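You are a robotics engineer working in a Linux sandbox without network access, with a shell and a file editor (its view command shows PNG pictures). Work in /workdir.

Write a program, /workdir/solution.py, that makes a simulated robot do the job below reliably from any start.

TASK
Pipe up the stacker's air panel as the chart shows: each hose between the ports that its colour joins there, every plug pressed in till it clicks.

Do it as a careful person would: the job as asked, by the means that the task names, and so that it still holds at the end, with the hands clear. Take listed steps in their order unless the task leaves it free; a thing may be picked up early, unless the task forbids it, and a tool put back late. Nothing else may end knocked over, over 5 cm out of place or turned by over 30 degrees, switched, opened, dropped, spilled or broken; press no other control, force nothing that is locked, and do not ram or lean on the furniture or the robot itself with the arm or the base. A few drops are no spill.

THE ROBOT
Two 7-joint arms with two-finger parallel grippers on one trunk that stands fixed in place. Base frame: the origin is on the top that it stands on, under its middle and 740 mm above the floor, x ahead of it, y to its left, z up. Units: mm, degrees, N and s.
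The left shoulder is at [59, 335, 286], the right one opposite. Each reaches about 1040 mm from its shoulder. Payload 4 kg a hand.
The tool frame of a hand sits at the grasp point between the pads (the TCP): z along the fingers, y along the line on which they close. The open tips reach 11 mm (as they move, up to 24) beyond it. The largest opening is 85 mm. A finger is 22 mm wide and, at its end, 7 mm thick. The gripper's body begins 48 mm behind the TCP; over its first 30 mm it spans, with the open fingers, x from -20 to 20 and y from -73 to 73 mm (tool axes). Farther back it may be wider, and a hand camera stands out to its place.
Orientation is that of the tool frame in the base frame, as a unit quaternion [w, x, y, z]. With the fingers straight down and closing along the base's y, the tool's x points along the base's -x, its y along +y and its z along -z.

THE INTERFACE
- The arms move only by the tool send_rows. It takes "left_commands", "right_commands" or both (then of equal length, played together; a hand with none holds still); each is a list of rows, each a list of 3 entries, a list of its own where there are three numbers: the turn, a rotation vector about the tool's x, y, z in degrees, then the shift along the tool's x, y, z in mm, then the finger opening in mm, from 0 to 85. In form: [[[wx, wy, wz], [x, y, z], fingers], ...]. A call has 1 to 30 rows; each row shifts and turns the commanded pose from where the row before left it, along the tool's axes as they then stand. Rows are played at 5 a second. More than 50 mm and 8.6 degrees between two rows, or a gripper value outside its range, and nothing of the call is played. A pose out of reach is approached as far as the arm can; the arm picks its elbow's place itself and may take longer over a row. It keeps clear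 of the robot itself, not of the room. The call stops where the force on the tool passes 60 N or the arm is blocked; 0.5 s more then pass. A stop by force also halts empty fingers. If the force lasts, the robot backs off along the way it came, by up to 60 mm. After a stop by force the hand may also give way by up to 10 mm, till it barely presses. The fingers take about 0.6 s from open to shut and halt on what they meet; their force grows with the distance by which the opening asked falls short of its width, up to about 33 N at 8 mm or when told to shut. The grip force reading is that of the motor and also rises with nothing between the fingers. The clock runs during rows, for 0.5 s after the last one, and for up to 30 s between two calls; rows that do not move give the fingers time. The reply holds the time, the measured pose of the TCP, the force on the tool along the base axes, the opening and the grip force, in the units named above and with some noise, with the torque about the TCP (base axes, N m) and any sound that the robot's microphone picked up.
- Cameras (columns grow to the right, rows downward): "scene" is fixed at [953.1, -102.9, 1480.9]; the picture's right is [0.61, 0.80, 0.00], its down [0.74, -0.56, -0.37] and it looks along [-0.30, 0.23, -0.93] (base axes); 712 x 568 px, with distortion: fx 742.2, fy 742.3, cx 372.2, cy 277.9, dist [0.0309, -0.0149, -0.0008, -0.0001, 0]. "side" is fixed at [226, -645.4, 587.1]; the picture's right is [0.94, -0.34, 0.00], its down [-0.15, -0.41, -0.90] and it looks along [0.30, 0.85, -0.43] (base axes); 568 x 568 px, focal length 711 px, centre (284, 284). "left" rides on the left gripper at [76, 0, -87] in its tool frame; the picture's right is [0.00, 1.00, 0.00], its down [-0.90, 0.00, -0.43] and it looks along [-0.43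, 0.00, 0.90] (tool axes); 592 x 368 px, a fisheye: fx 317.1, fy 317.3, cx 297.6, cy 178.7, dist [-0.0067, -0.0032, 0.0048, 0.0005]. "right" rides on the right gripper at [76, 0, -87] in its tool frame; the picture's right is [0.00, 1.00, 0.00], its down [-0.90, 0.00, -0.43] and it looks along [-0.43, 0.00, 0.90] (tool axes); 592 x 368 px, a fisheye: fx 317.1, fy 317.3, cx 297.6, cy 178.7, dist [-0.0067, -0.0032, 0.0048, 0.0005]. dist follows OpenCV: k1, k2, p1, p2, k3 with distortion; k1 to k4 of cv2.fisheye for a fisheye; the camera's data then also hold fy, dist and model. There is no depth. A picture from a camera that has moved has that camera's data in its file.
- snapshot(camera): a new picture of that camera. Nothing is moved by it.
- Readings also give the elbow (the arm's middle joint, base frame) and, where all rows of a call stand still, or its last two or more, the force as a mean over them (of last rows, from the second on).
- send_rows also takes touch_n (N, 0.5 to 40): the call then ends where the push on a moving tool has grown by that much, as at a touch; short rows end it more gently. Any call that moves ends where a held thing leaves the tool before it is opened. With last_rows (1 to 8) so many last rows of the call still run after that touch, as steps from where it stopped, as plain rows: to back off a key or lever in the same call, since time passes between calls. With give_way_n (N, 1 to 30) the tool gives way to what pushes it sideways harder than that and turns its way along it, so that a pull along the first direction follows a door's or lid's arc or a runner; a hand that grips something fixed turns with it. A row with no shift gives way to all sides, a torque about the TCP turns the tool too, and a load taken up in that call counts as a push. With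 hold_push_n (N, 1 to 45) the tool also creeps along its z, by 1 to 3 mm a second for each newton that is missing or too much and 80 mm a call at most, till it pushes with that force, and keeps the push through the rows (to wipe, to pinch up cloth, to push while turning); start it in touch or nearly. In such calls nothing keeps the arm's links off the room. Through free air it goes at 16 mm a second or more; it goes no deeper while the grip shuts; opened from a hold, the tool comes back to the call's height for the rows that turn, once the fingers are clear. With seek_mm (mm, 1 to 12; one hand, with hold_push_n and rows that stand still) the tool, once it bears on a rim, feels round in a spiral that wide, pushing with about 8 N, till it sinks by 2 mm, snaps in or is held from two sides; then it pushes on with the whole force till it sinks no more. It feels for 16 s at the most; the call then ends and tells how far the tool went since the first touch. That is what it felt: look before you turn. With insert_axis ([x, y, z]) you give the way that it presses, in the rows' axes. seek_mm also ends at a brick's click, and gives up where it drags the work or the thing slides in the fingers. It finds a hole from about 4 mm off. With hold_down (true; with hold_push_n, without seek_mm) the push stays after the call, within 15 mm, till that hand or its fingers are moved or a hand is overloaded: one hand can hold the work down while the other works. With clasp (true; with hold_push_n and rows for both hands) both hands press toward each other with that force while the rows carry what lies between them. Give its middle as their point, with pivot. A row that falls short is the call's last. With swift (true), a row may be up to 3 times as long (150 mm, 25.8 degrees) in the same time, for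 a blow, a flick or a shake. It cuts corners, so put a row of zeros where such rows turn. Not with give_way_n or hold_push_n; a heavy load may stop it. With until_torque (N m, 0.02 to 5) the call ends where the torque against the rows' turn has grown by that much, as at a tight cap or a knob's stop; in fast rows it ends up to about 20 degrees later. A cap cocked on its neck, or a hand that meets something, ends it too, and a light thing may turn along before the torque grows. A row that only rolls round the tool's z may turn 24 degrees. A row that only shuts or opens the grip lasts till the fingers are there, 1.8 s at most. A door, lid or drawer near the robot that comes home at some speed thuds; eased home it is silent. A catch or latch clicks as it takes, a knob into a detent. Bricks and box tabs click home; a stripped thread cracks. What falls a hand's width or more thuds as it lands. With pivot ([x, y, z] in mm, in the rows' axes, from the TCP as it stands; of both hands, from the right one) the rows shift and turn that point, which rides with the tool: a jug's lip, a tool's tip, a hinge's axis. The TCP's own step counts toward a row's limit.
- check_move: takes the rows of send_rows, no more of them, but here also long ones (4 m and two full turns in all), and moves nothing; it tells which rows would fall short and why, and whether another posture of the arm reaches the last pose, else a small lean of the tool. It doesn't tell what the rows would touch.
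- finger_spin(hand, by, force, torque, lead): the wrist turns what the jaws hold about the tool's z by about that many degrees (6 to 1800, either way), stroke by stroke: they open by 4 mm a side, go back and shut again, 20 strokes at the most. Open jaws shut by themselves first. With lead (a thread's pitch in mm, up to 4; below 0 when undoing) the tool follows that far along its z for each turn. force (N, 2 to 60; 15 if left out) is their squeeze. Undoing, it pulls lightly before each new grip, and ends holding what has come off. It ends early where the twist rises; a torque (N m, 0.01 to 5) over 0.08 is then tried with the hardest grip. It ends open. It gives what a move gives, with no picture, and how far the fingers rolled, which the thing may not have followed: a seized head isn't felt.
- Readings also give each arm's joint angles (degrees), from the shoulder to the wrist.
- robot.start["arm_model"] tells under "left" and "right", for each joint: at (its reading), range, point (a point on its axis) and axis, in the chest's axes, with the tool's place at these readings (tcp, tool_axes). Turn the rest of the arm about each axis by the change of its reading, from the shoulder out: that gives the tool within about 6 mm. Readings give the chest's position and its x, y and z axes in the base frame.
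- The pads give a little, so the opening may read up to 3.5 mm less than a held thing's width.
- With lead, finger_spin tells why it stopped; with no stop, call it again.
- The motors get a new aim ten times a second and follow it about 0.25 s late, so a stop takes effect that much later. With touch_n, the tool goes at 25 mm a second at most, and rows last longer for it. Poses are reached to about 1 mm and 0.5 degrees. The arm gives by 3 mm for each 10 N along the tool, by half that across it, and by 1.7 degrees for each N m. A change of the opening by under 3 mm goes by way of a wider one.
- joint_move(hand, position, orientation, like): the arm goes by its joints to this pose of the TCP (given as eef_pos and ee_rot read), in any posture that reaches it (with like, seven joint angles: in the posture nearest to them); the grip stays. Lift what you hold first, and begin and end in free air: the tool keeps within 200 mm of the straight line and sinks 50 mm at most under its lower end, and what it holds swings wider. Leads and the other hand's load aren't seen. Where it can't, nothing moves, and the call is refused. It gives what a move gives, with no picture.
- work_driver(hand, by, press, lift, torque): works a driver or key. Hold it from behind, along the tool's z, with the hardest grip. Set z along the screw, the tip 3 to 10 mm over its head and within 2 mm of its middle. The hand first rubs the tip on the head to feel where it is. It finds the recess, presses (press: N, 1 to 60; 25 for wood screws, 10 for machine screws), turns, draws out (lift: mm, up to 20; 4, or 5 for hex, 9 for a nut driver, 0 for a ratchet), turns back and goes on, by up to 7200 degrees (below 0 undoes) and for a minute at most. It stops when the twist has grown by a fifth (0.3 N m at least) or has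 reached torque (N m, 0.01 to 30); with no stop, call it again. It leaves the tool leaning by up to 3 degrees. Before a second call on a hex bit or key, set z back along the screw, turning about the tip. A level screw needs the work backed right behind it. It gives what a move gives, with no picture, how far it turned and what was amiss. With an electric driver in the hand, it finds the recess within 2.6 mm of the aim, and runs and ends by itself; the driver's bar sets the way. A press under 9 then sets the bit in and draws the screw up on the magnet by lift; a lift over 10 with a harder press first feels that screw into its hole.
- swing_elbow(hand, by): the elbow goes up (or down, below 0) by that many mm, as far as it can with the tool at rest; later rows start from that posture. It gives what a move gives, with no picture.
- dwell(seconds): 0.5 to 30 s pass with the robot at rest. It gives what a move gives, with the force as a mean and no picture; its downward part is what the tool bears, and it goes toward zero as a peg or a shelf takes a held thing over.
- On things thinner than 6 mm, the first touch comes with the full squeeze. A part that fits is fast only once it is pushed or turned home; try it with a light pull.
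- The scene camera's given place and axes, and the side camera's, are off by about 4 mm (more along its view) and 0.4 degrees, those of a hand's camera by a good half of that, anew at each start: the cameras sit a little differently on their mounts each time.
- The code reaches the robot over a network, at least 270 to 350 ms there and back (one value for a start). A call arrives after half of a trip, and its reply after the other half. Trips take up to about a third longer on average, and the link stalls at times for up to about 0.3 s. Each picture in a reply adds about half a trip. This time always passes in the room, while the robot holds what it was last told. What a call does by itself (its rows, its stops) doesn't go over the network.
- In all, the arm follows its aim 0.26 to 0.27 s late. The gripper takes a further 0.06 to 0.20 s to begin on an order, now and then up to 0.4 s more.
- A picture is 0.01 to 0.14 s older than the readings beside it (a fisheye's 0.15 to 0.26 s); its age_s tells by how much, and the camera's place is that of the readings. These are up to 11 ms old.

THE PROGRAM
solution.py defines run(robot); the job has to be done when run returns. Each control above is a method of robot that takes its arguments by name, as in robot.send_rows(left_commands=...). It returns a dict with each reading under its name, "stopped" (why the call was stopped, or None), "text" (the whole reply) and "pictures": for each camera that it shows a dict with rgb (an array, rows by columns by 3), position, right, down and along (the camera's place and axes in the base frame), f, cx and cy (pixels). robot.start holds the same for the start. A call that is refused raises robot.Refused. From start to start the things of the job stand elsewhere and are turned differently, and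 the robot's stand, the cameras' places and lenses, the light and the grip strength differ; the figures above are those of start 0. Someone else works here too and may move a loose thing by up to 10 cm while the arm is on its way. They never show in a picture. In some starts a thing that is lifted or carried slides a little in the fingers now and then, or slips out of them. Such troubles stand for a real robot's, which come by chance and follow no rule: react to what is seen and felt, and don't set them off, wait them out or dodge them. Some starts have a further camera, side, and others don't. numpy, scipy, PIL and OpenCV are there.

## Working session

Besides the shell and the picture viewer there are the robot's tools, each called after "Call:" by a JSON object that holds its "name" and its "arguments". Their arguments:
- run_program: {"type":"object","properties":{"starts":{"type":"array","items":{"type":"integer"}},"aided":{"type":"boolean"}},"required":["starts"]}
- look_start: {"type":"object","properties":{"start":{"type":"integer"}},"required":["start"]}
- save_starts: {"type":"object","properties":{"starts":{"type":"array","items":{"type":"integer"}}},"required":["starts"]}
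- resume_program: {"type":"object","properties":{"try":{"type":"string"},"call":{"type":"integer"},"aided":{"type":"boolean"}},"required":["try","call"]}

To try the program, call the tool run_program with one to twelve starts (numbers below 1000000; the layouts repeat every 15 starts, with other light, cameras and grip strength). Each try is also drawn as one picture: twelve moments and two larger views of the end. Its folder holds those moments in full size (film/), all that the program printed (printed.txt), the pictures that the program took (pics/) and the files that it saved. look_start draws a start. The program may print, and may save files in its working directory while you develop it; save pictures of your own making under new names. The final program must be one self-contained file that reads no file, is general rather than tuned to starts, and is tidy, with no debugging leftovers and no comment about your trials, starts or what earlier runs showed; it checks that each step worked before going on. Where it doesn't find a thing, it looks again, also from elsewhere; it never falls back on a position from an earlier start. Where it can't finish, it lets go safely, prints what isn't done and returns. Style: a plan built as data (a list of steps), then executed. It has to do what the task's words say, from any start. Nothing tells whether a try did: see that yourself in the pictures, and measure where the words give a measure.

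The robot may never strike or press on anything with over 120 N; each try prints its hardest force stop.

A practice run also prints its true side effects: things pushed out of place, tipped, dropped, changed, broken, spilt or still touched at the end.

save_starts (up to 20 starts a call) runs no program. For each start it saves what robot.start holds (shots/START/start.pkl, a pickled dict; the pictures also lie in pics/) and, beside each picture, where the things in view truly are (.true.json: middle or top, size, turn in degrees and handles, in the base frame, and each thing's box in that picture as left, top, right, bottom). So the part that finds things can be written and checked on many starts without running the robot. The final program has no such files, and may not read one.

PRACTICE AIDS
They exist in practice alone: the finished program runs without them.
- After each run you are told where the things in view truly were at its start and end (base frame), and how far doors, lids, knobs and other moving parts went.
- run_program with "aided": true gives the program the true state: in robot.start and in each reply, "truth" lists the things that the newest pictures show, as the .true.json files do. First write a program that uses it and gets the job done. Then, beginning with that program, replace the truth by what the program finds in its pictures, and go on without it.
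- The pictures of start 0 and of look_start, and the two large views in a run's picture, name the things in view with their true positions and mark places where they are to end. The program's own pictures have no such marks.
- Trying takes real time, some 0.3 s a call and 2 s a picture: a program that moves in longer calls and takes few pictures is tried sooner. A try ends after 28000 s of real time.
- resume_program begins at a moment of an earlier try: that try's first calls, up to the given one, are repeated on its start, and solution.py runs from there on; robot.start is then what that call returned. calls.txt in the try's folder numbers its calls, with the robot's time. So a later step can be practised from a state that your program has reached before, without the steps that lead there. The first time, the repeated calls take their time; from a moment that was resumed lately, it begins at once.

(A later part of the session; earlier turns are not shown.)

```bash
cd /workdir/dev; cat src/70_plan.py
```

```text
# ---------------------------------------------------------------- choosing how to hold and seat a plug

TILTS = np.arange(35.0, 76.0, 10.0)   # of the fingers toward the nipple, from square to the plug
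PICK_TILTS = 3                        # of these, so many suit a plug that lies on the bench
ROLLS = np.arange(0.0, 360.0, 15.0)   # the sides of a plug that the hand may come from
BENDS = (-102.0, 102.0)               # from that side round to the other plug, as a hose hangs if it isn't twisted
NARROW_OPENING, OPENING, WIDE_OPENING = 23.0, 32.0, 48.0
HOVER = NIPPLE_LENGTH + 12.0          # over its seat, where a plug is looked at once more
LIFT = 125.0                          # at which a hose held by one plug hangs free of the bench
STAGING_COST = 14.0                   # of laying a hose out anew before it is picked up
HAND_COSTS = np.array([0.0, 2.0])


def grip_pose(tilt, depth, side=1, back=0.0):
    """The tool in a plug's frame; side 1 has the camera at the nipple's end.

    The pads' tips go this deep past the axis and stay 4 mm short of the port, or that much farther back.
    """
    t = np.radians(np.asarray(tilt, float))[..., None]
    z, along = np.cos(t) * [-1, 0, 0] + np.sin(t) * UP, np.sin(t) * [1, 0, 0] + np.cos(t) * UP
    place = np.where(t < 0, -2.0, SLEEVE_HALF - 4 - 22 * np.cos(t)).clip(-9) - np.asarray(back)[..., None]
    corner = np.multiply.outer(depth, [-1, 0, 0]) + place * UP
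    return Pose(corner + np.where(t < 0, -11, 11) * along - 23.5 * z, frame(z, np.asarray(side)[..., None] * along))


def grip_depth(plug):
    return 7.0 if plug.lying else 9.5


def cheapest(costs, most):
    """The indices of the lowest costs that aren't blocked, lowest first."""
    order = np.argsort(costs, None)[:most]
    return zip(*np.unravel_index(order[costs.ravel()[order] < BLOCKED], costs.shape))


def strain(swing, twist):
    """The cost of swinging an arch round its seated plug, and of turning the other plug beyond that."""
    return 3 * (swing / 100) ** 4 + 3 * (twist / 90) ** 2 + 3 * (twist / 110) ** 6


def at_angles(costs, angles):
    """Costs that are given at even steps round the compass, for these angles."""
    return np.interp(angles, np.linspace(0, 360, len(costs), endpoint=False), costs, period=360)


@dataclass
class Handling:
    """One way to take a plug and bring it somewhere."""
    hand: str
    plug: Plug
    start: Pose             # the plug's frame as it is taken
    grip: Pose              # the tool in that frame
    way: list               # the frames that it then passes in straight lines
    cost: float
    end: Pose               # the plug's frame where it is let go
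    port: str = None        # None if it is only set down elsewhere
    bend: float = 0.0       # for a first plug: the compass angle from its frame's x to the other plug
    prospects: dict = None  # for a first plug, by port: the costs of its rolls and of the other plug's landings
    stands: tuple = None    # postures to come in from, with their costs and tool poses


class Planner:
    """Weighs the ways to hold plugs, by hand, tilt and roll, against what is in the way."""

    def __init__(self, rig, room, pilot):
        self.rig, self.room, self.pilot = rig, room, pilot
        self.shunned = []  # tool poses of handlings that failed
        self.kept = {}

    def hard_cost(self, tools, opening=OPENING):
        """The cost of the hand's nearness to bench, panel, chart and robot."""
        spheres = hand_spheres(opening)
        points = tools.points(spheres[:, :3])
        bench = self.room.bench_gap(points) - spheres[:, 3]
        pads, rest = bench[..., :PADS].min(-1), bench[..., PADS:].min(-1)
        far = (self.room.far_gap(points) - spheres[:, 3]).min(-1)
        cost = 2 * shortfall(pads, 3) + 10 * shortfall(rest, 14) + 14 * shortfall(far, 45)
        return cost + BLOCKED * ((pads < -1.5) | (rest < 1) | (far < 8))

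    @staticmethod
    def soft_cost(tools, cloud, lifts=(45, 90, 145, 205)):
        """The cost of the hand's nearness to hoses at these poses, as it backs off, and above them."""
        spheres = hand_spheres(OPENING)
        ways = [tools.backed(back) for back in (0, 35, 70)] + [tools.shifted(lift * UP) for lift in lifts]
        touch = np.max([cloud.cost(way.points(spheres[:, :3]), spheres[:, 3], 14).clip(0, 30) for way in ways[:4]], 0)
        return touch + snag_cost(np.min([cloud.clearance(way) for way in ways], 0))

    def reach_costs(self, tools):
        """The cost of the best posture of each arm for each pose."""
        costs = np.full((len(HANDS), len(tools.p)), BLOCKED)
        for cost, hand in zip(costs, HANDS):
            index, q = self.rig.arms[hand].postures(tools)
            np.minimum.at(cost, index, self.pilot.posture_cost(hand, q, hoses=False))
        return costs + HAND_COSTS[:, None]

    def rate(self, tools, own, clouds):
        """Costs by (what is in the way, hand, pose): first what is always there, then each cloud."""
        costs = np.zeros((1 + len(clouds), len(HANDS), len(tools.p)))
        costs[0] = self.hard_cost(tools) + sum(
            8 * shortfall(norm(tools.p - old.p) / 40 + norm(turn_of(old.R.T @ tools.R)) / 50, 1) for old in self.shunned)
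        free = np.flatnonzero(costs[0, 0] < BLOCKED)
        costs[0][:, free] += self.reach_costs(tools[free])
        free = np.flatnonzero(costs[0].min(0) < BLOCKED)
        if len(free):
            costs[0][:, free] += self.soft_cost(tools[free], own, [])
            for cost, cloud in zip(costs[1:], clouds):
                cost[:, free] = self.soft_cost(tools[free], cloud)
        return costs

    def holds(self, plug, hose, clouds):
        """The costs of holding this plug of this hose, by (what is in the way, hand, tilt, roll)."""
        tilt, roll = grid(TILTS, ROLLS)
        tools = plug.frames(roll) * grip_pose(tilt, grip_depth(plug))
        costs = self.rate(tools, Cloud(hose.beads(plug)), clouds)
        costs[0] += np.abs(tilt - 52) / 12 + (4 * (wrap(roll) / 15) ** 2 if plug.middle[2] < 20 and plug.lying else 0)
        return costs.reshape(costs.shape[:2] + (len(TILTS), len(ROLLS)))

    def rough_holds(self, plug, hose):
        """Ways to take a plug, or its hose close to it, only to move it: frames, grips and costs by hand."""
        on_bench = plug.lying and plug.middle[2] < 20
        tilt, side, roll, back = grid([-60, -45, -30, -15, 15, 35, 55], [1, -1], [-12, 0, 12] if on_bench else ROLLS[::2], [0, 18, 38])
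        starts, grips = plug.frames(roll), grip_pose(tilt, np.where(back, 5.5 if plug.lying else 8, grip_depth(plug)), side, back)
        costs = self.rate(starts * grips, Cloud(hose.beads(plug)), [self.pilot.cloud]).sum(0)
        costs += np.abs(wrap(roll)) / (4 if on_bench else 40) * plug.lying + 0.5 * (side < 0) + 5 * (back > 0)
        return starts, grips, costs + 20 * ramp(plug.match, 0.65, 0.4)

    def openings(self, hose, plug, tool):
        """The openings with which to try reaching for a plug in turn: a narrow one fits between close neighbours."""
        pads = hand_spheres(OPENING)[:PADS]
        others = Cloud(self.room.cloud(hose.colour).beads, hose.beads(plug))
        crowded = others.cost(tool.points(pads[:, :3]), pads[:, 3], 3) > 1.5
        return [NARROW_OPENING] if crowded else [OPENING, NARROW_OPENING]

    def hanging(self, seated, azimuth):
        """The hose as it stands when one plug is seated and the arch points this way."""
        place = seated.middle * [1, 1, 0] + ARCH_SPAN * heading(azimuth)
        place = place + (self.room.ground(place) + SLEEVE_HALF + NIPPLE_LENGTH) * UP
        return Hose(seated.colour, [seated, Plug(seated.colour, place, -UP, GUESSED)])

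    def landing_costs(self, port):
        """By compass angle from a first plug in this port: the risk that the other one lands on or against something."""
        azimuth, off, span = grid(ROLLS, [-6, 0, 6], ARCH_SPAN + np.array([-9, 0, 9]))
        places = self.room.port(port) * [1, 1, 0] + span[:, None] * heading(azimuth + off) + 31 * UP
        gaps = np.minimum(self.room.bench_gap(places) / 14, self.room.far_gap(places) / 35 + 0.34) - SLEEVE_RADIUS / 14
        return 20 * shortfall(gaps.clip(0), 1).reshape(len(ROLLS), -1).mean(1)

    def load_cost(self, work):
        """A cost for tool poses by what the hose that hangs from the fingers would come near."""
        room, plug_frame = self.room, work.grip.inverse()
        shape = np.array([(0, 25), (0, -60), (3, -120), (10, -175), (35, -195), (55, -160), (65, -100), (72, -40),
                          (76, 20)]) @ [heading(-work.bend), UP]
        droop = np.array([0, 5, 15, 30, 55, 80, 100, 110, 115])[:, None] * UP

        def cost(tools):
            frames = tools * plug_frame
            points = frames.points(shape) - droop
            gaps = np.minimum(room.bench_gap(points) + 25, room.far_gap(points) - 10).min(-1)
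            upset = ramp(frames.R[..., 2, 0], -0.1, -0.7) + ramp(frames.R[..., 2, 2], 0.3, 0.9)
            return (shortfall(gaps.clip(-20), 50) + self.pilot.cloud.cost(points, 20, 35) + 0.7 * upset
                    + 0.6 * ramp(room.edge_gap(points).mean(-1), 90, 0) + 0.15 * ramp(frames.p[..., 2], 150, 500))

        return cost

    def port_costs(self, colour, port, partner, clouds):
        """The costs of seating a first plug here, of taking the other one by where it lands, and of a second plug."""
        seated = self.room.seated(colour, port)
        first = self.holds(seated, Hose(colour, [seated]), clouds)
        second = self.holds(seated, Hose(colour, [seated, self.room.seated(colour, partner)]), clouds)
        landings = []
        for azimuth in ROLLS[::2]:
            hose = self.hanging(seated, azimuth)
            costs = self.holds(hose.plugs[1], hose, clouds)
            drop = np.concatenate([hose.curve()[8::2], hose.plugs[1].middle + np.arange(0, 260, 20)[:, None] * UP])
            costs[0] += 12 * shortfall(self.room.far_gap(drop).min(), 45)
            costs[1:] += np.reshape([4 * cloud.cost(drop, 8, 30) for cloud in clouds], (-1, 1, 1, 1))
            landings.append(costs)
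        return first, np.stack(landings, 1), second

    def tables(self, hose, clouds):
        """The port costs for both of a hose's ports; they are kept while the hoses in the way stay as they are."""
        key = (hose.colour, len(self.shunned), *(cloud.arches.tobytes() for cloud in clouds))
        if key not in self.kept:
            self.kept[key] = {one: self.port_costs(hose.colour, one, other, clouds) for one, other in (hose.ports, hose.ports[::-1])}

    def prospects(self, tables, present=(1,)):
        """By first port: the costs of the seating by (hand, tilt, roll), and of all the rest by where the other plug lands."""
        result = {}
        for one, other in itertools.permutations(tables):
            first, landing, second = (np.tensordot([1, *present], table, 1) for table in
                                      (tables[one][0], tables[one][1], tables[other][2]))
            swing = wrap(bearing(self.room.port(other) - self.room.port(one)) - ROLLS[::2])[:, None, None]
            carry = strain(swing, wrap(ROLLS - ROLLS[:, None] - swing))
            finish = (landing[..., None] + second[:, :, None] + carry[:, None, None]).min((1, 2, 3, 4)).clip(0, 100)
            result[one] = first, at_angles(finish, ROLLS) + self.landing_costs(one)
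        return result

    @staticmethod
    def seating_costs(prospects):
        """The cost of the whole hose by (first port, bend, hand, tilt, roll) of the first seating."""
        return np.array([[first + at_angles(finish, ROLLS + bend) for bend in BENDS] for first, finish in prospects.values()])

    def pick_costs(self, hose):
        """The cost of picking a loose hose up, by (bend, hand, tilt), with the plug and roll."""
        costs = np.full((2, len(HANDS), len(TILTS)), BLOCKED)
        choices = np.empty(costs.shape, object)
        for plug in hose.plugs:
            holds = self.holds(plug, hose, [self.room.cloud(hose.colour)]).sum(0) + 20 * ramp(plug.match, 0.65, 0.4)
            for hand, tilt in np.ndindex(holds.shape[:2]):
                roll = ROLLS[holds[hand, tilt].argmin()]
                side = hose.side(plug)
                if holds[hand, tilt].min() < costs[side, hand, tilt]:
                    costs[side, hand, tilt], choices[side, hand, tilt] = holds[hand, tilt].min(), (plug, roll)
        return costs, choices

    def order(self):
        """The order of the hoses in which those already fitted are least in the way."""
        hoses = self.room.hoses
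        self.pilot.take_stock()
        arches = {c: Cloud(Hose(c, [self.room.seated(c, port) for port in hose.ports]).beads()) for c, hose in hoses.items()}
        costs = {}
        for colour, hose in hoses.items():
            others = [c for c in hoses if c != colour]
            tables = self.tables(hose, [arches[c] for c in others])
            picks = np.minimum(self.pick_costs(hose)[0], STAGING_COST + BLOCKED * (TILTS > TILTS[PICK_TILTS - 1]))[..., None]
            for present in itertools.product((0, 1), repeat=len(others)):
                before = frozenset(itertools.compress(others, present))
                costs[colour, before] = (self.seating_costs(self.prospects(tables, present)) + picks).min()
        return min(itertools.permutations(hoses),
                   key=lambda order: sum(costs[c, frozenset(order[:i])] for i, c in enumerate(order)))

    def complete(self, option):
        """Adds to a handling the postures from which the arm can do all of it, and the least cost of these."""
        hand, pilot, arm = option.hand, self.pilot, self.rig.arms[option.hand]
        tool = option.start * option.grip
        q = arm.postures(Pose.joined([tool]))[1]
        if not len(q):
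            option.cost = BLOCKED
            return option
        end, costs = pilot.trace(hand, q, [tool] + [pose * option.grip for pose in option.way])
        if option.prospects:
            over, over_costs, _ = self.over(hand, option.end * option.grip)
            costs += (np.abs(end[:, None] - over).max(-1) / 40 + over_costs).min(-1, initial=BLOCKED)
        else:
            leaving = self.ways_out(hand, end, option.way[-1] * option.grip, pilot.cloud)[1]
            costs += leaving.reshape(-1, len(q)).min(0) / 2
        stands, coming, tools = self.ways_out(hand, q, tool, self.room.cloud())
        option.stands = stands, np.resize(costs, len(coming)) + coming / 2 + BLOCKED * (coming >= BLOCKED), tools
        option.cost += (option.stands[1] + 0.2 * pilot.travel_time(hand, option.stands[0])).min()
        return option

    def ways_out(self, hand, q, tool, cloud):
        """The postures out in the open to which these lead in a straight line, their costs and tool poses."""
        exits = list(self.pilot.exits(tool, cloud))
        traced = [self.pilot.trace(hand, q, [tool, end]) for end, _ in exits]
        return (np.concatenate([ends for ends, _ in traced]),
                np.concatenate([strain + cost for (_, strain), (_, cost) in zip(traced, exits)]),
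                Pose.joined([end for end, _ in exits for _ in q]))

    def over(self, hand, tool, lifts=(150, 220, 300)):
        """The postures from which the tool can come straight down to this pose, their costs and tool poses."""
        q = self.rig.arms[hand].postures(Pose.joined([tool]))[1]
        if not len(q):
            return q, np.zeros(0), tool
        tools, postures, costs = [tool], [q], [np.zeros(len(q))]
        for lift in lifts:
            tools.append(tool.shifted(lift * UP))
            q, cost = self.pilot.trace(hand, q, tools[-2:])
            postures.append(q)
            costs.append(np.maximum(cost, costs[-1]))
        costs[1] = costs[1] + 6
        return np.concatenate(postures[1:]), np.concatenate(costs[1:]), Pose.joined([t for t in tools[1:] for _ in q])

    def best(self, options, most):
        """The cheapest of the first few handlings once their postures are worked out, or None."""
        best = None
        for tried, option in enumerate(options):
            limit = BLOCKED if best is None else best.cost
            if best is not None and tried >= most:
                break
            if option.cost < limit - 1 and self.complete(option).cost < limit:
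                best = option
        return best

    def first_plug(self, hose, fussy):
        """How to seat one plug of a hose that lies loose; None if it can't be or, when fussy, is better laid out anew."""
        self.pilot.take_stock(carried=hose.colour)
        prospects = self.prospects(self.tables(hose, [self.pilot.cloud]))
        picks, choices = self.pick_costs(hose)
        seatings = self.seating_costs(prospects)
        costs = seatings + picks[..., None]
        costs[costs > seatings[..., :PICK_TILTS, :].min() + (STAGING_COST if fussy else 60)] = BLOCKED

        def options():
            for i, bend, hand, tilt, roll in cheapest(costs, 40):
                (plug, pick_roll), port = choices[bend, hand, tilt], list(prospects)[i]
                start, seat = plug.frames(pick_roll), self.room.seated(hose.colour, port).frames(ROLLS[roll])
                yield Handling(HANDS[hand], plug, start, grip_pose(TILTS[tilt], grip_depth(plug)), [start.shifted(LIFT * UP)],
                               costs[i, bend, hand, tilt, roll], seat, port, BENDS[bend],
                               {name: (first[hand, tilt], finish) for name, (first, finish) in prospects.items()})

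        return self.best(options(), 6)

    def turn_to_land(self, work):
        """Chooses a held first plug's port and roll anew for how the other plug hangs; tells whether they change."""
        rolls, ports = np.arange(0.0, 360.0, 5.0), list(work.prospects)
        change = np.abs(wrap(rolls - bearing(work.end.R[:, 0])))
        costs = np.array([at_angles(first, rolls) + at_angles(finish, rolls + work.bend) + change / 40 + 0.4 * (change > 1)
                          + 4 * (port != work.port) for port, (first, finish) in work.prospects.items()])
        for i, j in cheapest(costs, 30):
            if ports[i] == work.port and change[j] < 1:
                break
            seat = self.room.seated(work.plug.colour, ports[i]).frames(rolls[j])
            if self.over(work.hand, seat * work.grip)[1].min(initial=BLOCKED) < BLOCKED:
                work.port, work.end = ports[i], seat
                return True
        return False

    @staticmethod
    def upright(plug):
        """The least turn that stands a plug on its nipple."""
        return turn(unit(np.cross(plug.axis, -UP)) * angle_between(plug.axis, -UP))

    def second_plug(self, hose, fussy):
        """How to seat the plug that hangs from the arch; None if it can't be or, when fussy, is better stood elsewhere."""
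        port = next(port for port in hose.ports if port != hose.seated[0].port)
        self.pilot.take_stock(carried=hose.colour)
        anchor, plug, seated = hose.seated[0], hose.loose[0], self.room.seated(hose.colour, port)
        takes = self.holds(plug, hose, [self.pilot.cloud]).sum(0)
        seats = self.holds(seated, Hose(hose.colour, [anchor, seated]), [self.pilot.cloud]).sum(0)
        starts, ends = plug.frames(ROLLS), seated.frames(ROLLS)
        swing = wrap(bearing(seated.middle - anchor.middle) - bearing(plug.middle - anchor.middle))
        twist = wrap(ROLLS - bearing(apply(self.upright(plug), starts.R[..., 0]))[:, None] - swing)
        costs = takes[..., None] + seats[:, :, None] + strain(swing, twist)
        if fussy and costs.min() > self.finish_costs(hose).min() + takes.min().clip(0, 5) + 2 * STAGING_COST:
            return None

        def options():
            for hand, tilt, i, j in cheapest(costs, 60):
                grip = grip_pose(TILTS[tilt], grip_depth(plug))
                way, cost = self.way_round(HANDS[hand], anchor, starts[i], ends[j], swing + twist[i, j], grip)
                yield Handling(HANDS[hand], plug, starts[i], grip, way, costs[hand, tilt, i, j] + cost, ends[j], port)

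        return self.best(options(), 14)

    def finish_costs(self, hose):
        """The cost of seating a hose's second plug, by the compass angle at which it would stand from the first."""
        return self.prospects(self.tables(hose, [self.pilot.cloud]))[hose.seated[0].port][1]

    def shifting(self, hose):
        """How to take the plug that hangs from the arch out of a bad place and stand it in a better one, or None."""
        self.pilot.take_stock(carried=hose.colour)
        anchor, plug = hose.seated[0], hose.loose[0]
        swings = wrap(ROLLS - bearing(plug.middle - anchor.middle))
        landings = self.finish_costs(hose) + np.abs(swings) / 15
        starts, grips, takes = self.rough_holds(plug, hose)
        options = []
        for (hand, i), (j,) in itertools.product(cheapest(takes, 6), cheapest(landings, 3)):
            yaws = swings[j] + np.array([0, -40, 40])
            ends = Pose(np.tile(self.hanging(anchor, ROLLS[j]).plugs[1].middle, (len(yaws), 1)),
                        spin(UP, yaws) @ self.upright(plug) @ starts.R[i])
            costs = self.rate(ends * grips[i], Cloud(), [self.pilot.cloud]).sum(0)[hand] + [0, 3, 3]
            for k, in cheapest(costs, 1):
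                way, cost = self.way_round(HANDS[hand], anchor, starts[i], ends[k], yaws[k], grips[i])
                options.append(Handling(HANDS[hand], plug, starts[i], grips[i], way, takes[hand, i] + landings[j] + costs[k] + cost, ends[k]))
        return self.best(sorted(options, key=lambda option: option.cost), 6)

    def way_round(self, hand, anchor, start, seat, yaw, grip):
        """The best way for a plug round the hose's seated end to just over its new seat, and its cost."""
        share, spheres, others = np.linspace(0, 1, 7), hand_spheres(16), self.pilot.cloud
        own = Cloud(Hose(anchor.colour, [anchor]).beads(anchor), Hose(anchor.colour, [anchor]).beads()[:30])
        out = [(pose.p - anchor.middle) * [1, 1, 0] for pose in (start, seat)]
        angle = bearing(out[0]) + share * wrap(bearing(out[1]) - bearing(out[0]))
        tipped = turn(ramp(share, -0.1, 0.6)[:, None] * turn_of(turn(-yaw * UP) @ seat.R @ start.R.T)) @ start.R
        best = (None, np.inf)
        for height, bulge, haste in zip(*grid([115, 160, 205, 245, 280], [0, -25, 45, 90], [1, 0.45, 2.2])):
            radius = norm(out[0]) + share * (norm(out[1]) - norm(out[0])) + bulge * np.sin(np.pi * share)
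            level = np.maximum(height * np.array([0.85, 1, 1, 1, 1, 1, 0.85]), max(start.p[2], seat.p[2]) + 40)
            taut = np.hypot(radius, 1.25 * (level - anchor.middle[2])).max()
            cost = 15 * ramp(taut, 240, 320) ** 2 + height / 200 + abs(bulge) / 200 + 0.5 * (haste != 1)
            if taut > 320 or cost > best[1]:
                continue
            places = anchor.middle * [1, 1, 0] + radius[:, None] * heading(angle) + level[:, None] * UP
            way = [Pose(p, R) for p, R in zip(places, spin(UP, yaw * share ** haste) @ tipped)] + [seat.shifted(HOVER * UP)]
            frames = steps_through([start, *way], 22, 15)[1:]
            tools = frames * grip
            points = tools.points(spheres[:, :3])
            touch = (2 * others.cost(frames.points([[0, 0, s] for s in (20, 0, -25, -60)]), 7, 25)
                     + sum(cloud.cost(points, spheres[:, 3], 14) + snag_cost(cloud.clearance(tools)) for cloud in (others, own)))
            cost += touch.max() + self.hard_cost(tools[2:], 16).max() + self.stretch_cost(hand, tools, 0).max()
            best = min(best, (way, cost), key=lambda found: found[1])
        return best

    @staticmethod
    def shape(hose, plug):
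        """Points of a loose hose in the frame of one of its plugs, flattened as it would lie."""
        points = np.concatenate([hose.curve()[::3]] + [p.at(np.array([22, -12])) for p in hose.plugs])
        return plug.frames(0).local(points) * [0, 1, 1]

    def wishes(self, hose, plug):
        """The best ways to pick a loose hose up: the hand, the tool's pose in this plug's frame and the cost of the rest."""
        costs = self.seating_costs(self.prospects(self.tables(hose, [self.pilot.cloud]))).min((0, 4))[..., :PICK_TILTS]
        wishes = []
        for end in hose.plugs:
            place = plug.frames(0).inverse() * end.frames(0)
            place = Pose(place.p * [0, 1, 1], frame(place.R[:, 2] * [0, 1, 1], [1, 0, 0]))
            wishes += [(HANDS[hand], place * grip_pose(TILTS[tilt], 7.0), costs[hose.side(end), hand, tilt])
                       for hand, tilt in np.ndindex(costs.shape[1:])]
        wishes.sort(key=lambda wish: wish[2])
        return [wish for wish in wishes[:6] if wish[2] < wishes[0][2] + 20]

    def places(self, plug, shape, wishes):
        """Frames in which this plug could lie on the bench to be picked up well, and their costs."""
        x, y, yaw = grid(np.arange(-390, 391, 30), np.arange(-390, 391, 30), ROLLS)
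        frames = Pose(plug.middle * [1, 1, 0] + np.stack([x, y, SLEEVE_RADIUS + 0 * x], -1), frame(heading(yaw), UP))
        points = frames.points(shape) * [1, 1, 0] + SLEEVE_RADIUS * UP
        outside = self.room.outside(points).max(-1)
        frames, points, outside = (v[outside < 40] for v in (frames, points, outside))
        body = frames.points([[0, 0, 24], [0, 0, 0], [0, 0, -35]])
        ground = self.room.ground(frames.points([(0, y, z) for y in (-28, 28) for z in (-35, 0, 35)]))
        costs = (4 * ramp(outside, 0, 40) + 10 * shortfall(self.room.bench_gap(points + 22 * UP).min(-1), 24)
                 + 20 * shortfall(self.room.far_gap(points).min(-1), 50) + self.pilot.cloud.cost(points, 4, 20).clip(0, 4)
                 + 8 * self.pilot.cloud.cost(body, 10, 25) + 12 * shortfall(self.room.edge_gap(points).min(-1) - 15, 45)
                 + BLOCKED * (self.room.edge_gap(points).min(-1) < 25) + BLOCKED * (ground.max(-1) > 0))
        costs += norm(frames.p - plug.middle) / 80 + angle_between(frames.R[..., 2], plug.axis) / 60
        rest = np.array([cost + 2 * self.stretch_cost(hand, frames * tool) for hand, tool, cost in wishes])
        keep = np.argsort(costs + rest.min(0))[:400]
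        frames, costs = frames[keep], costs[keep] + np.min(
            [cost[keep] + 2 * self.rate(frames[keep] * tool, Cloud(), [self.pilot.cloud]).sum(0)[HANDS.index(hand)]
             for (hand, tool, _), cost in zip(wishes, rest)], 0)
        return frames[costs < BLOCKED], costs[costs < BLOCKED]

    def stretch_cost(self, hand, tools, lift=LIFT):
        """A quick estimate of how far an arm must stretch to reach these poses and lift from them."""
        arm = self.rig.arms[hand]
        spare = arm.upper + arm.fore - np.max([norm(tools.backed(arm.hand).p + z * UP - arm.shoulder) for z in (0, lift)], 0)
        return 5 * shortfall(spare, 60) + BLOCKED * (spare < 12)

    def put_downs(self, frames, costs, hand, grip, most):
        """The best frames in which to let a plug go at these places, its nipple dipped if need be, with their costs."""
        place, dip = grid(np.arange(len(costs)), [0, 15, 30])
        ends = frames[place] * Pose(dip[:, None] * [0.27, 0, 0], spin(np.array([0, -1.0, 0]), dip))
        total = costs[place] + dip / 15 + self.stretch_cost(hand, ends * grip)
        keep = np.argsort(total)[:200]
        total = total[keep] + self.rate(ends[keep] * grip, Cloud(), [self.pilot.cloud]).sum(0)[HANDS.index(hand)]
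        return [(ends[keep[i]], total[i]) for i, in cheapest(total, most)]

    @staticmethod
    def way_down(end, shape):
        """A way down to the bench that lands the drooping other plug first and then draws away from it."""
        return [end.shifted(55 * UP + 25 * np.sign(shape[:, 1].sum()) * end.R[:, 1]), end.shifted(14 * UP)]

    def staging(self, hose):
        """How to lay a hose out anew so that it can be picked up at a useful tilt, or None."""
        self.pilot.take_stock(carried=hose.colour)
        options = []
        for plug in hose.plugs:
            shape = self.shape(hose, plug)
            starts, grips, takes = self.rough_holds(plug, hose)
            frames, costs = self.places(plug, shape, self.wishes(hose, plug))
            costs += 15 * shortfall(norm(frames.p - plug.middle) + angle_between(frames.R[..., 2], plug.axis), 90)
            for hand, i in cheapest(takes, 5 if len(costs) else 0):
                for end, cost in self.put_downs(frames, costs, HANDS[hand], grips[i], 3):
                    lift = (LIFT + self.room.ground(line(starts.p[i], end.p, 12)).max()) * UP
                    way = [starts[i].shifted(lift), end.shifted(lift)]
                    swept = steps_through(way, 30, 12).points(shape) - 35 * UP
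                    cost += 2 * self.pilot.cloud.cost(swept, 8, 25).max() + 10 * shortfall(self.room.far_gap(swept).min(), 35)
                    options.append(Handling(HANDS[hand], plug, starts[i], grips[i], way + self.way_down(end, shape),
                                            takes[hand, i] + cost, end))
        return self.best(sorted(options, key=lambda option: option.cost), 6)
```

```bash
cd /workdir/dev; cat src/75_watch.py src/80_job.py
```

```text
# ---------------------------------------------------------------- looking about

class Scout:
    """Keeps the room up to date with the cameras, using one hand at a time."""

    def __init__(self, rig, room, pilot):
        self.rig, self.room, self.pilot = rig, room, pilot
        self.survey = Survey(room, rig.mounts)
        self.hand, self.surveyed = "left", set()
        self.views = []          # the hands' latest pictures
        self.readings = None     # the robot's, at the newest of these
        self.scene_panel = None  # where the scene camera puts the panel

    def look(self):
        """What the hand's camera shows from where it is."""
        if self.readings is not self.rig.now or self.views[-1].mount is not self.rig.mounts[self.hand]:
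            self.views, self.readings = self.views[-7:] + [self.rig.look(self.hand)], self.rig.now
        return self.views[-1]

    def look_at(self, target, *sides, **rate):
        self.pilot.aim(self.hand, target, *sides, **rate)
        return self.look()

    def look_anew(self, target, distances, elevations, old):
        """Looks at a place from close by, and from another side than in these pictures."""
        sights = [view.pose.p - target for view in old if view.shows(target) and norm(view.pose.p - target) < 400]

        def rate(tools):
            eyes = tools.points([HAND_EYE])[:, 0] - target
            return norm(eyes) / 30 + sum(25 * shortfall(angle_between(eyes, sight), 70) for sight in sights)

        return self.look_at(target, distances, elevations, rate=rate)

    def scene(self):
        """A picture of the scene camera, which is set right by where the panel has been found to be."""
        view = self.rig.look("scene")
        if self.scene_panel is not None:
            view.mount.correction = view.given.inverse() * self.room.panel * self.scene_panel.inverse() * view.given
        return view

    def use(self, hand):
        """Goes on with this hand, the other one out of its way."""
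        if hand != self.hand:
            self.pilot.park(self.hand)
            self.hand = hand
        if hand not in self.surveyed:
            self.survey_ports()

    # ---- the panel and the chart

    def find_panel(self):
        """With the scene camera; failing that, also with the hands' cameras while the arms stand elsewhere."""
        room = self.room
        room.panel = self.scene_panel = find_panel(self.rig.look("scene"))
        for hand, aside in itertools.product(HANDS, (0, -220, 220)):
            if room.panel is None:
                self.pilot.stand_at(hand, self.rig.home[hand].shifted(np.array([[0, aside, 200], [-80, aside, 150]])))
                self.scene_panel = find_panel(self.rig.look("scene"))
                room.panel = self.scene_panel or find_panel(self.rig.look(hand))
        if room.panel is None:
            raise Setback("the panel isn't in view")
        room.claim(room.panel.points([(x, y, 0) for x in PANEL_BLOCKS[0, :2] for y in PANEL_BLOCKS[0, 2:4]]))
        self.hand = min(HANDS, key=lambda hand: norm(self.rig.arms[hand].shoulder - room.panel.p))
        self.pilot.park(other_hand(self.hand))

    @staticmethod
    def unlike(views):
        """A cost for tool poses that are turned like those of these pictures."""
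        return lambda tools: sum(8 * shortfall(norm(turn_of(view.tool.R.T @ tools.R)), 130) for view in views)

    def read_chart(self):
        """Finds the chart and learns from it which ports each colour joins."""
        room, colours = self.room, {}
        for attempt in range(6):
            target = room.panel.points([0, 350, 130]) if room.chart is None else room.chart.points([0, 70, 125])
            front = bearing(-room.panel.R[:, 1]) + np.array([-30, 0, 30])
            view = self.look_at(target, [360 + 25 * attempt], [45, 55], front, rate=self.unlike(self.views))
            chart = find_chart(view, norm(view.pose.p - target))
            if chart is not None:
                room.chart = chart
                colours.update(read_chart(view, chart))
            for colour, hose in room.hoses.items():
                hose.ports = [port for port in colours if colours[port] == colour]
            if all(len(hose.ports) == 2 for hose in room.hoses.values()):
                room.claim(room.chart.points([[-CHART_HALF_WIDTH, 0, 0], [CHART_HALF_WIDTH, 0, 0]]))
                return
        raise Setback("the chart can't be read")

    def survey_ports(self):
        """Looks at the ports from several sides, to learn the panel's pose and how the hand's camera sits."""
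        taken, count = [], 0
        for attempt in range(7):
            shift, distance = [(0, 270), (-70, 210), (70, 210)][attempt % 3]
            view = self.look_at(self.room.panel.points(PANEL_MIDDLE + [shift, 0, 0]), [distance, distance + 60, distance + 120],
                                [55, 70, 85], range(0, 360, 45), rate=self.unlike(taken))
            taken.append(view)
            count += self.survey.add(view, 7 if count else 14) >= 2
            if count >= 3:
                break
        if not count:
            raise Setback("the ports can't be made out")
        self.surveyed.add(self.hand)

    def gaping(self, view, plug):
        """Whether a picture shows the open mouth of the port in which this plug should sit."""
        mouth = self.room.port(plug.port)
        sight = view.pose.p - mouth
        return (view.shows(mouth + 9 * heading(np.arange(0, 360, 60))).all() and norm(sight) < 400
                and 0.3 < unit(sight)[2] < 0.87 and find_mouth(view, mouth, 2.0) is not None
                and view.sample(view.layer(plug.colour), plug.at(np.arange(-9, 4))).mean() < 0.4)

    def check_ports(self):
        """Looks the panel over from several sides; a plug that has come out is no longer taken as seated."""
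        views = []
        for shift in (-80, 80, 0):
            views.append(self.look_anew(self.room.panel.points(PANEL_MIDDLE + [shift, 0, 0]), [280, 330, 380], [40, 52], views))
        for hose in self.room.hoses.values():
            hose.plugs = [plug for plug in hose.plugs if not (plug.port and any(self.gaping(view, plug) for view in views))]

    # ---- the hoses

    def find_hoses(self):
        """Notes where the hoses lie, as far as the pictures show it."""
        room, scene = self.room, self.scene()
        for colour, hose in room.hoses.items():
            spotted = spot_lying(scene, colour, room.may_hold_plug, 4)
            for view in self.views:
                spotted += [settle([view], plug, room) for plug in spot_lying(view, colour, room.may_hold_plug) if plug.match > 0.35]
            support = {plug: plug.match + 0.5 * sum(other.match ** 2 for other in spotted if norm(other.middle - plug.middle) < 14)
                       + 0.3 * bool(plug.views) for plug in spotted if plug.match > 0.42}
            hose.plugs = apart(sorted(support, key=support.get, reverse=True))[:2]
            if len(hose.plugs) == 2:
                fit_sway([scene], hose)
            room.claim(hose.beads()[:, :3])

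    def refresh(self, hose, dismissed=()):
        """Brings a hose's loose plugs up to date with what the hand sees, and returns those that it sees."""
        view, room = self.look(), self.room
        if any(view in plug.views for plug in hose.loose):
            return [plug for plug in hose.loose if view in plug.views]

        def allowed(points):
            free = [norm(points - plug.middle) > 18 for plug in [*hose.seated, *dismissed]]
            return np.all([room.may_hold_plug(points), points[:, 2] > -25, *free], 0)

        fresh, known = spot(view, hose.colour, room, allowed), []
        for plug in hose.loose:
            if view.shows(plug.at(np.array([-10, 10]))).all() and norm(plug.middle - view.pose.p) < 420:
                plug = follow_up(view, plug, fresh, room) or replace(plug, match=0.6 * plug.match)
            known.append(plug)
        seen = distinct([plug for plug in known + fresh if view in plug.views and plug.match > 0.36], view)
        unseen = [plug for plug in known if view not in plug.views and plug.match > 0.3]
        hose.plugs = apart(hose.seated + sorted(seen + unseen, key=lambda plug: -plug.match))[:2]
        return [plug for plug in hose.loose if plug in seen]

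    def leads(self, hose):
        """The places at which to seek a hose's loose plugs, the likeliest first."""
        room = self.room
        if hose.seated:
            anchor = hose.seated[0].middle
            yield from [anchor, anchor, *(anchor + 150 * heading(np.arange(0, 360, 90)) - 40 * UP)]
            return
        for _ in range(2):
            plugs = apart(distinct(spot_lying(scene := self.scene(), hose.colour, room.may_hold_plug, 4), scene), 120)
            yield from (plug.middle for plug in plugs[:2] if plug.match > 0.4)
            yield room.panel.points(PANEL_MIDDLE)
            self.pilot.park(self.hand)
        x, y = grid([-330, 270, -30, -520, 440], [-50, 170, 350])
        places = room.panel.points(np.stack([x, y, 0 * x + SLEEVE_RADIUS], -1))
        yield from places[room.may_hold_plug(places) & (room.outside(places) < 150)]

    def locate(self, hose):
        """Looks till one of a hose's loose plugs is known for certain, and the other one if it is near."""
        leads, dismissed, looked, close_looks = self.leads(hose), [], [], 0
        for _ in range(24):
            sure = [plug for plug in self.refresh(hose, dismissed) if certain(plug)]
            if sure and (len(hose.seated + sure) == 2 or close_looks >= 2 or close_looks and all(p.flat for p in hose.loose)):
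                if not hose.seated:
                    self.room.claim(hose.beads()[:, :3])
                return
            if close_looks >= 4:
                dismissed, hose.plugs, close_looks = dismissed + hose.loose, hose.seated, 0
            looked = looked[-3:] + [self.look()]
            if hose.loose:
                plug, close_looks = hose.loose[0], close_looks + 1
                target = np.mean([p.middle for p in hose.loose if norm(p.middle - plug.middle) < 130], 0)
                sides = [170, 220, 280], [55, 75] if plug.lying else [30, 42, 55]
            else:
                target, sides = next(leads, None), ([280, 340], [40, 55] if hose.seated else [60, 80])
                if target is None:
                    break
            with contextlib.suppress(Unreachable):
                self.look_anew(target, *sides, looked)
        raise Stuck(f"no loose {hose.colour} plug can be made out")

    def hanging(self, colour, held):
        """The plug that hangs from the hose whose other plug is held here, nipple down; None if it isn't seen."""
        def allowed(points):
            away = points - held
            return (np.abs(norm(away[:, :2]) - ARCH_SPAN) < 35) & (away[:, 2] < -15) & (away[:, 2] > -100)

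        return next((plug for plug in spot(self.look(), colour, self.room, allowed) if plug.match > 0.4), None)


# ---------------------------------------------------------------- the job

class Job:
    """Fits the hoses with the hand that the scout uses."""

    def __init__(self, robot):
        self.rig, self.room = Rig(robot), Room()
        self.pilot = Pilot(self.rig, self.room)
        self.planner = Planner(self.rig, self.room, self.pilot)
        self.scout = Scout(self.rig, self.room, self.pilot)
        self.tried = None  # the handling under way, as it was planned
        self.misses = dict.fromkeys(COLOURS, 0)  # how often in a row the fingers didn't get a plug
        self.work = None   # the same while the fingers are at the plug, with the grip as it was found to be

    @property
    def hand(self):
        return self.scout.hand

    @property
    def holding(self):
        if self.work is None or self.rig.opening[self.hand] > 0:
            return False
        return (13.5 if self.work.port else 1.5) < self.rig.width(self.hand) < 17.5

    @property
    def held(self):
        """The frame of the plug in the fingers."""
        return self.rig.pose(self.hand) * self.work.grip.inverse()

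    def take(self, option):
        """Closes the fingers on a plug, after a last look at it from close by."""
        rig, hand, hose = self.rig, option.hand, self.room.hoses[option.plug.colour]
        self.tried = option
        self.misses[hose.colour] += 1
        self.scout.use(hand)
        if abs(rig.width(hand) - OPENING) > 3:
            rig.stay(hand, opening=OPENING)
        self.pilot.take_stock(hand)
        self.pilot.travel(hand, *option.stands)
        plug = min(self.scout.refresh(hose), key=lambda p: norm(p.middle - option.plug.middle), default=None)
        if (plug is None or norm(plug.middle - option.plug.middle) > 14 or angle_between(plug.axis, option.plug.axis) > 16
                or len(plug.views) < 2 and not plug.flat):
            raise Setback(f"the {hose.colour} plug isn't where it was")
        place = Pose(plug.middle, frame(plug.axis, option.start.R[:, 0]))
        self.work = replace(option, plug=plug, start=place)
        self.reach_in(place * option.grip, self.planner.openings(hose, plug, place * option.grip))
        rig.stay(hand, opening=0)
        if not self.holding:
            raise Setback(f"the fingers closed to {rig.width(hand):.0f} mm, not on the {hose.colour} plug")
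        self.misses[hose.colour] = 0
        inside, flat = rig.pose(hand).inverse() * place, np.array([1, 0, 1])
        self.work.grip = Pose(inside.p * flat, frame(inside.R[:, 2] * flat, inside.R[:, 0] * flat)).inverse()
        self.scout.look()

    def reach_in(self, tool, openings):
        """Brings the open fingers round a plug, with one opening after the other till they get there."""
        rig, hand = self.rig, self.hand
        near = tool.shifted(22 * unit(rig.pose(hand).p - tool.p))
        for opening in openings:
            if not rig.move(hand, near, mm=8, opening=opening, touch_n=12):
                rig.move(hand, tool, mm=4, touch_n=6 if opening == OPENING else 10)
            if norm(rig.pose(hand).p - tool.p) < 3.5:
                return
        raise Setback(f"the fingers met something on their way to the {self.work.plug.colour} plug")

    def carry(self, *frames, **options):
        """Takes the held plug straight through these frames."""
        stopped = self.rig.move(self.hand, *(pose * self.work.grip for pose in frames), **options)
        if stopped or not self.holding:
            raise Setback(f"carrying the {self.work.plug.colour} plug failed: {stopped or 'it left the fingers'}")

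    def fly(self, goal, **lifts):
        """Takes the held plug, with the whole hose hanging from it, to high over this frame."""
        self.pilot.take_stock(self.hand, self.work.plug.colour)
        self.pilot.travel(self.hand, *self.planner.over(self.hand, goal * self.work.grip, **lifts), self.planner.load_cost(self.work))
        if not self.holding:
            raise Setback(f"the {self.work.plug.colour} plug left the fingers")

    def line_up(self):
        """Brings a first plug to just over its port, turned so that the other plug comes down on free ground."""
        work = self.work
        self.fly(work.end)
        for _ in range(3):
            other = self.scout.hanging(work.plug.colour, self.held.p)
            if other is not None:
                work.bend = wrap(bearing(other.middle - self.held.p) - bearing(self.held.R[:, 0]))
            if not self.planner.turn_to_land(work):
                break
            self.fly(work.end)
        self.carry(work.end.shifted(HOVER * UP), mm=15)

    def push_home(self, seek):
        """From just over its port, presses the held plug in, harder and harder; tells whether it is latched."""
        rig, hand, snaps = self.rig, self.hand, self.rig.snaps
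        tool = self.work.end * self.work.grip
        down = {"insert_axis": (tool.R.T @ -UP).tolist()}
        rig.move(hand, tool.shifted((NIPPLE_LENGTH + 4) * UP), mm=4, touch_n=8)
        rig.move(hand, tool.shifted(3 * UP), mm=2, touch_n=5)
        for push in (16, 22, 30, 38):
            on_rim = rig.pose(hand).p[2] - tool.p[2] > NIPPLE_LENGTH - 3.5
            if rig.snaps > snaps or not self.holding or on_rim and push > 25:
                break
            rig.stay(hand, 4, hold_push_n=push, **down, **({"seek_mm": seek} if on_rim else {}))
        if not self.holding:
            raise Setback(f"the {self.work.plug.colour} plug left the fingers")
        rig.stay(hand, 5, hold_push_n=2, **down)
        if rig.snaps > snaps:
            return True
        deep = rig.pose(hand).p[2] - tool.p[2] < 4
        if deep and rig.move(hand, rig.pose(hand).shifted(12 * UP), mm=1, touch_n=11) and rig.pose(hand).p[2] - tool.p[2] < 4:
            return True
        self.carry(self.work.end.shifted(HOVER * UP), mm=3)
        return False

    def press_in(self):
        """Seats the plug that is held just over its port, and lets go of it."""
        work, hose = self.work, self.room.hoses[self.work.plug.colour]
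        for seek in (5, 9):
            self.scout.look()
            if self.push_home(seek):
                break
        else:
            raise Setback(f"the {hose.colour} plug didn't click into {work.port}")
        seated = self.room.seated(hose.colour, work.port)
        hose.plugs = [seated] + hose.seated if hose.seated else self.planner.hanging(seated, bearing(work.end.R[:, 0]) + work.bend).plugs
        self.let_go(OPENING)
        if self.scout.gaping(self.scout.look(), seated):
            hose.plugs.remove(seated)
            raise Setback(f"the {hose.colour} plug isn't in {work.port}")

    def set_down(self, end):
        """Lowers the held plug to this frame, or till it rests on something, and lets go of it."""
        self.rig.move(self.hand, end * self.work.grip, mm=4, touch_n=5)
        hose, plug = self.room.hoses[self.work.plug.colour], self.work.plug
        if hose.seated:
            hose.plugs = hose.seated + [Plug(hose.colour, end.p, end.R[:, 2], GUESSED)]
        else:
            lying = Pose(end.p * [1, 1, 0] + SLEEVE_RADIUS * UP, frame(end.R[:, 2] * [1, 1, 0], UP))
            moved = lying * plug.frames(0).inverse()
            hose.plugs = [Plug(hose.colour, moved.points(p.middle), moved.R @ p.axis, GUESSED) for p in hose.plugs]
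            hose.sway = hose.sway @ moved.R.T
        self.let_go(WIDE_OPENING if plug.lying and not hose.seated else OPENING)

    def let_go(self, opening):
        self.work = self.tried = None
        self.rig.stay(self.hand, opening=opening)
        self.pilot.back_off(self.hand)

    def prepare(self, hose, plan, remedy):
        """Finds a hose's loose plugs and a good way to seat one, first moving it as the remedy says if there is none."""
        for attempt in range(4):
            self.scout.locate(hose)
            option = plan(hose, fussy=attempt < 2)
            if attempt == 3 or option is not None and self.misses[hose.colour] % 4 < 2:
                break
            move = remedy(hose)
            if move is None:
                option = option or plan(hose, fussy=False)
                break
            self.take(move)
            self.carry(*move.way, mm=12)
            self.set_down(move.end)
        if option is None:
            raise Stuck(f"no {hose.colour} plug can be taken as it lies")
        return option

    def seat_first(self, hose):
        self.take(self.prepare(hose, self.planner.first_plug, self.planner.staging))
        self.carry(*self.work.way, mm=15)
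        self.line_up()
        self.press_in()
        hose.sway = 0 * hose.sway

    def seat_second(self, hose):
        self.take(self.prepare(hose, self.planner.second_plug, self.planner.shifting))
        self.carry(*self.work.way, mm=10, touch_n=7)
        self.press_in()
        fit_sway([self.scout.look(), self.scout.scene()], hose)

    def fit(self, colour):
        hose = self.room.hoses[colour]
        if not hose.seated:
            self.seat_first(hose)
        if len(hose.seated) < 2:
            self.seat_second(hose)

    def put_back(self):
        """Takes a held second plug back the way it came."""
        work = self.work
        passed = work.way[:np.argmin([norm(pose.p - self.held.p) for pose in [work.start, *work.way]])]
        if passed:
            self.carry(*passed[::-1], work.start.shifted(HOVER * UP), mm=12)
        self.set_down(work.start)

    def lay_down(self):
        """Lays a hose that is held by one plug on a free part of the bench."""
        work, hose = self.work, self.room.hoses[self.work.plug.colour]
        if norm(self.held.p - work.start.p) < 30:
            return self.set_down(work.start)
        self.rig.move(self.hand, self.rig.pose(self.hand).shifted(max(0, 170 - self.held.p[2]) * UP), mm=15)
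        self.pilot.take_stock(carried=hose.colour)
        shape = self.planner.shape(hose, work.plug)
        for end, _ in self.planner.put_downs(*self.planner.places(work.plug, shape, self.planner.wishes(hose, work.plug)), self.hand, work.grip, 30)[::3]:
            with contextlib.suppress(Unreachable):
                self.fly(end, lifts=(LIFT, 170, 240))
                self.carry(*self.planner.way_down(end, shape), mm=12)
                return self.set_down(end)

    def recover(self):
        """Frees the hand after a setback, and no longer trusts what was known of the hose's loose plugs."""
        if self.tried is None:
            return
        hose, grip = self.room.hoses[self.tried.plug.colour], self.tried.grip
        self.planner.shunned += [self.tried.start * grip] + ([self.work.end * grip] if self.holding else [])
        self.tried = None
        if self.holding:
            with contextlib.suppress(Setback):
                self.put_back() if hose.seated else self.lay_down()
        if self.holding and not hose.seated:
            tool = self.rig.pose(self.hand)
            self.rig.move(self.hand, tool.shifted(-tool.p[2] * UP), mm=5, touch_n=4)
        hose.plugs = hose.seated + [Plug(hose.colour, plug.middle, plug.axis, GUESSED) for plug in hose.loose]
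        if self.work is not None:
            self.let_go(OPENING)

    def clear_hands(self):
        self.pilot.park(self.hand)


@dataclass
class Step:
    what: str
    action: object
    arguments: tuple = ()
    tries: int = 3


def execute(job, plan):
    """Does the steps in turn, each again after a setback; returns those that stay undone."""
    undone = []
    for step in plan:
        for attempt in itertools.count(1):
            try:
                step.action(*step.arguments)
                break
            except Setback as setback:
                print(f"{step.what}: {setback}")
                with contextlib.suppress(Setback):
                    job.recover()
                if attempt == step.tries or isinstance(setback, Stuck):
                    undone.append(step.what)
                    break
    return undone


def run(robot):
    job = Job(robot)
    scout, hoses = job.scout, job.room.hoses
    for step in [Step("find the panel", scout.find_panel), Step("read the chart", scout.read_chart),
                 Step("survey the ports", scout.survey_ports), Step("find the hoses", scout.find_hoses)]:
        if execute(job, [step]):
            print(f"Not done: no hose is fitted, as the robot couldn't {step.what}.")
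            return
    todo = job.planner.order()
    for _ in range(2):
        execute(job, [Step(f"fit the {colour} hose", job.fit, (colour,), tries=6) for colour in todo]
                + [Step("check the ports", scout.check_ports)])
        todo = [colour for colour in todo if len(hoses[colour].seated) < 2] + [
            colour for colour in COLOURS if colour not in todo and len(hoses[colour].seated) < 2]
        if not todo:
            break
    undone = [f"fit the {colour} hose" for colour in todo] + execute(job, [Step("clear the hands", job.clear_hands)])
    print("Not done: " + "; ".join(undone) if undone else "All hoses are in.")
```

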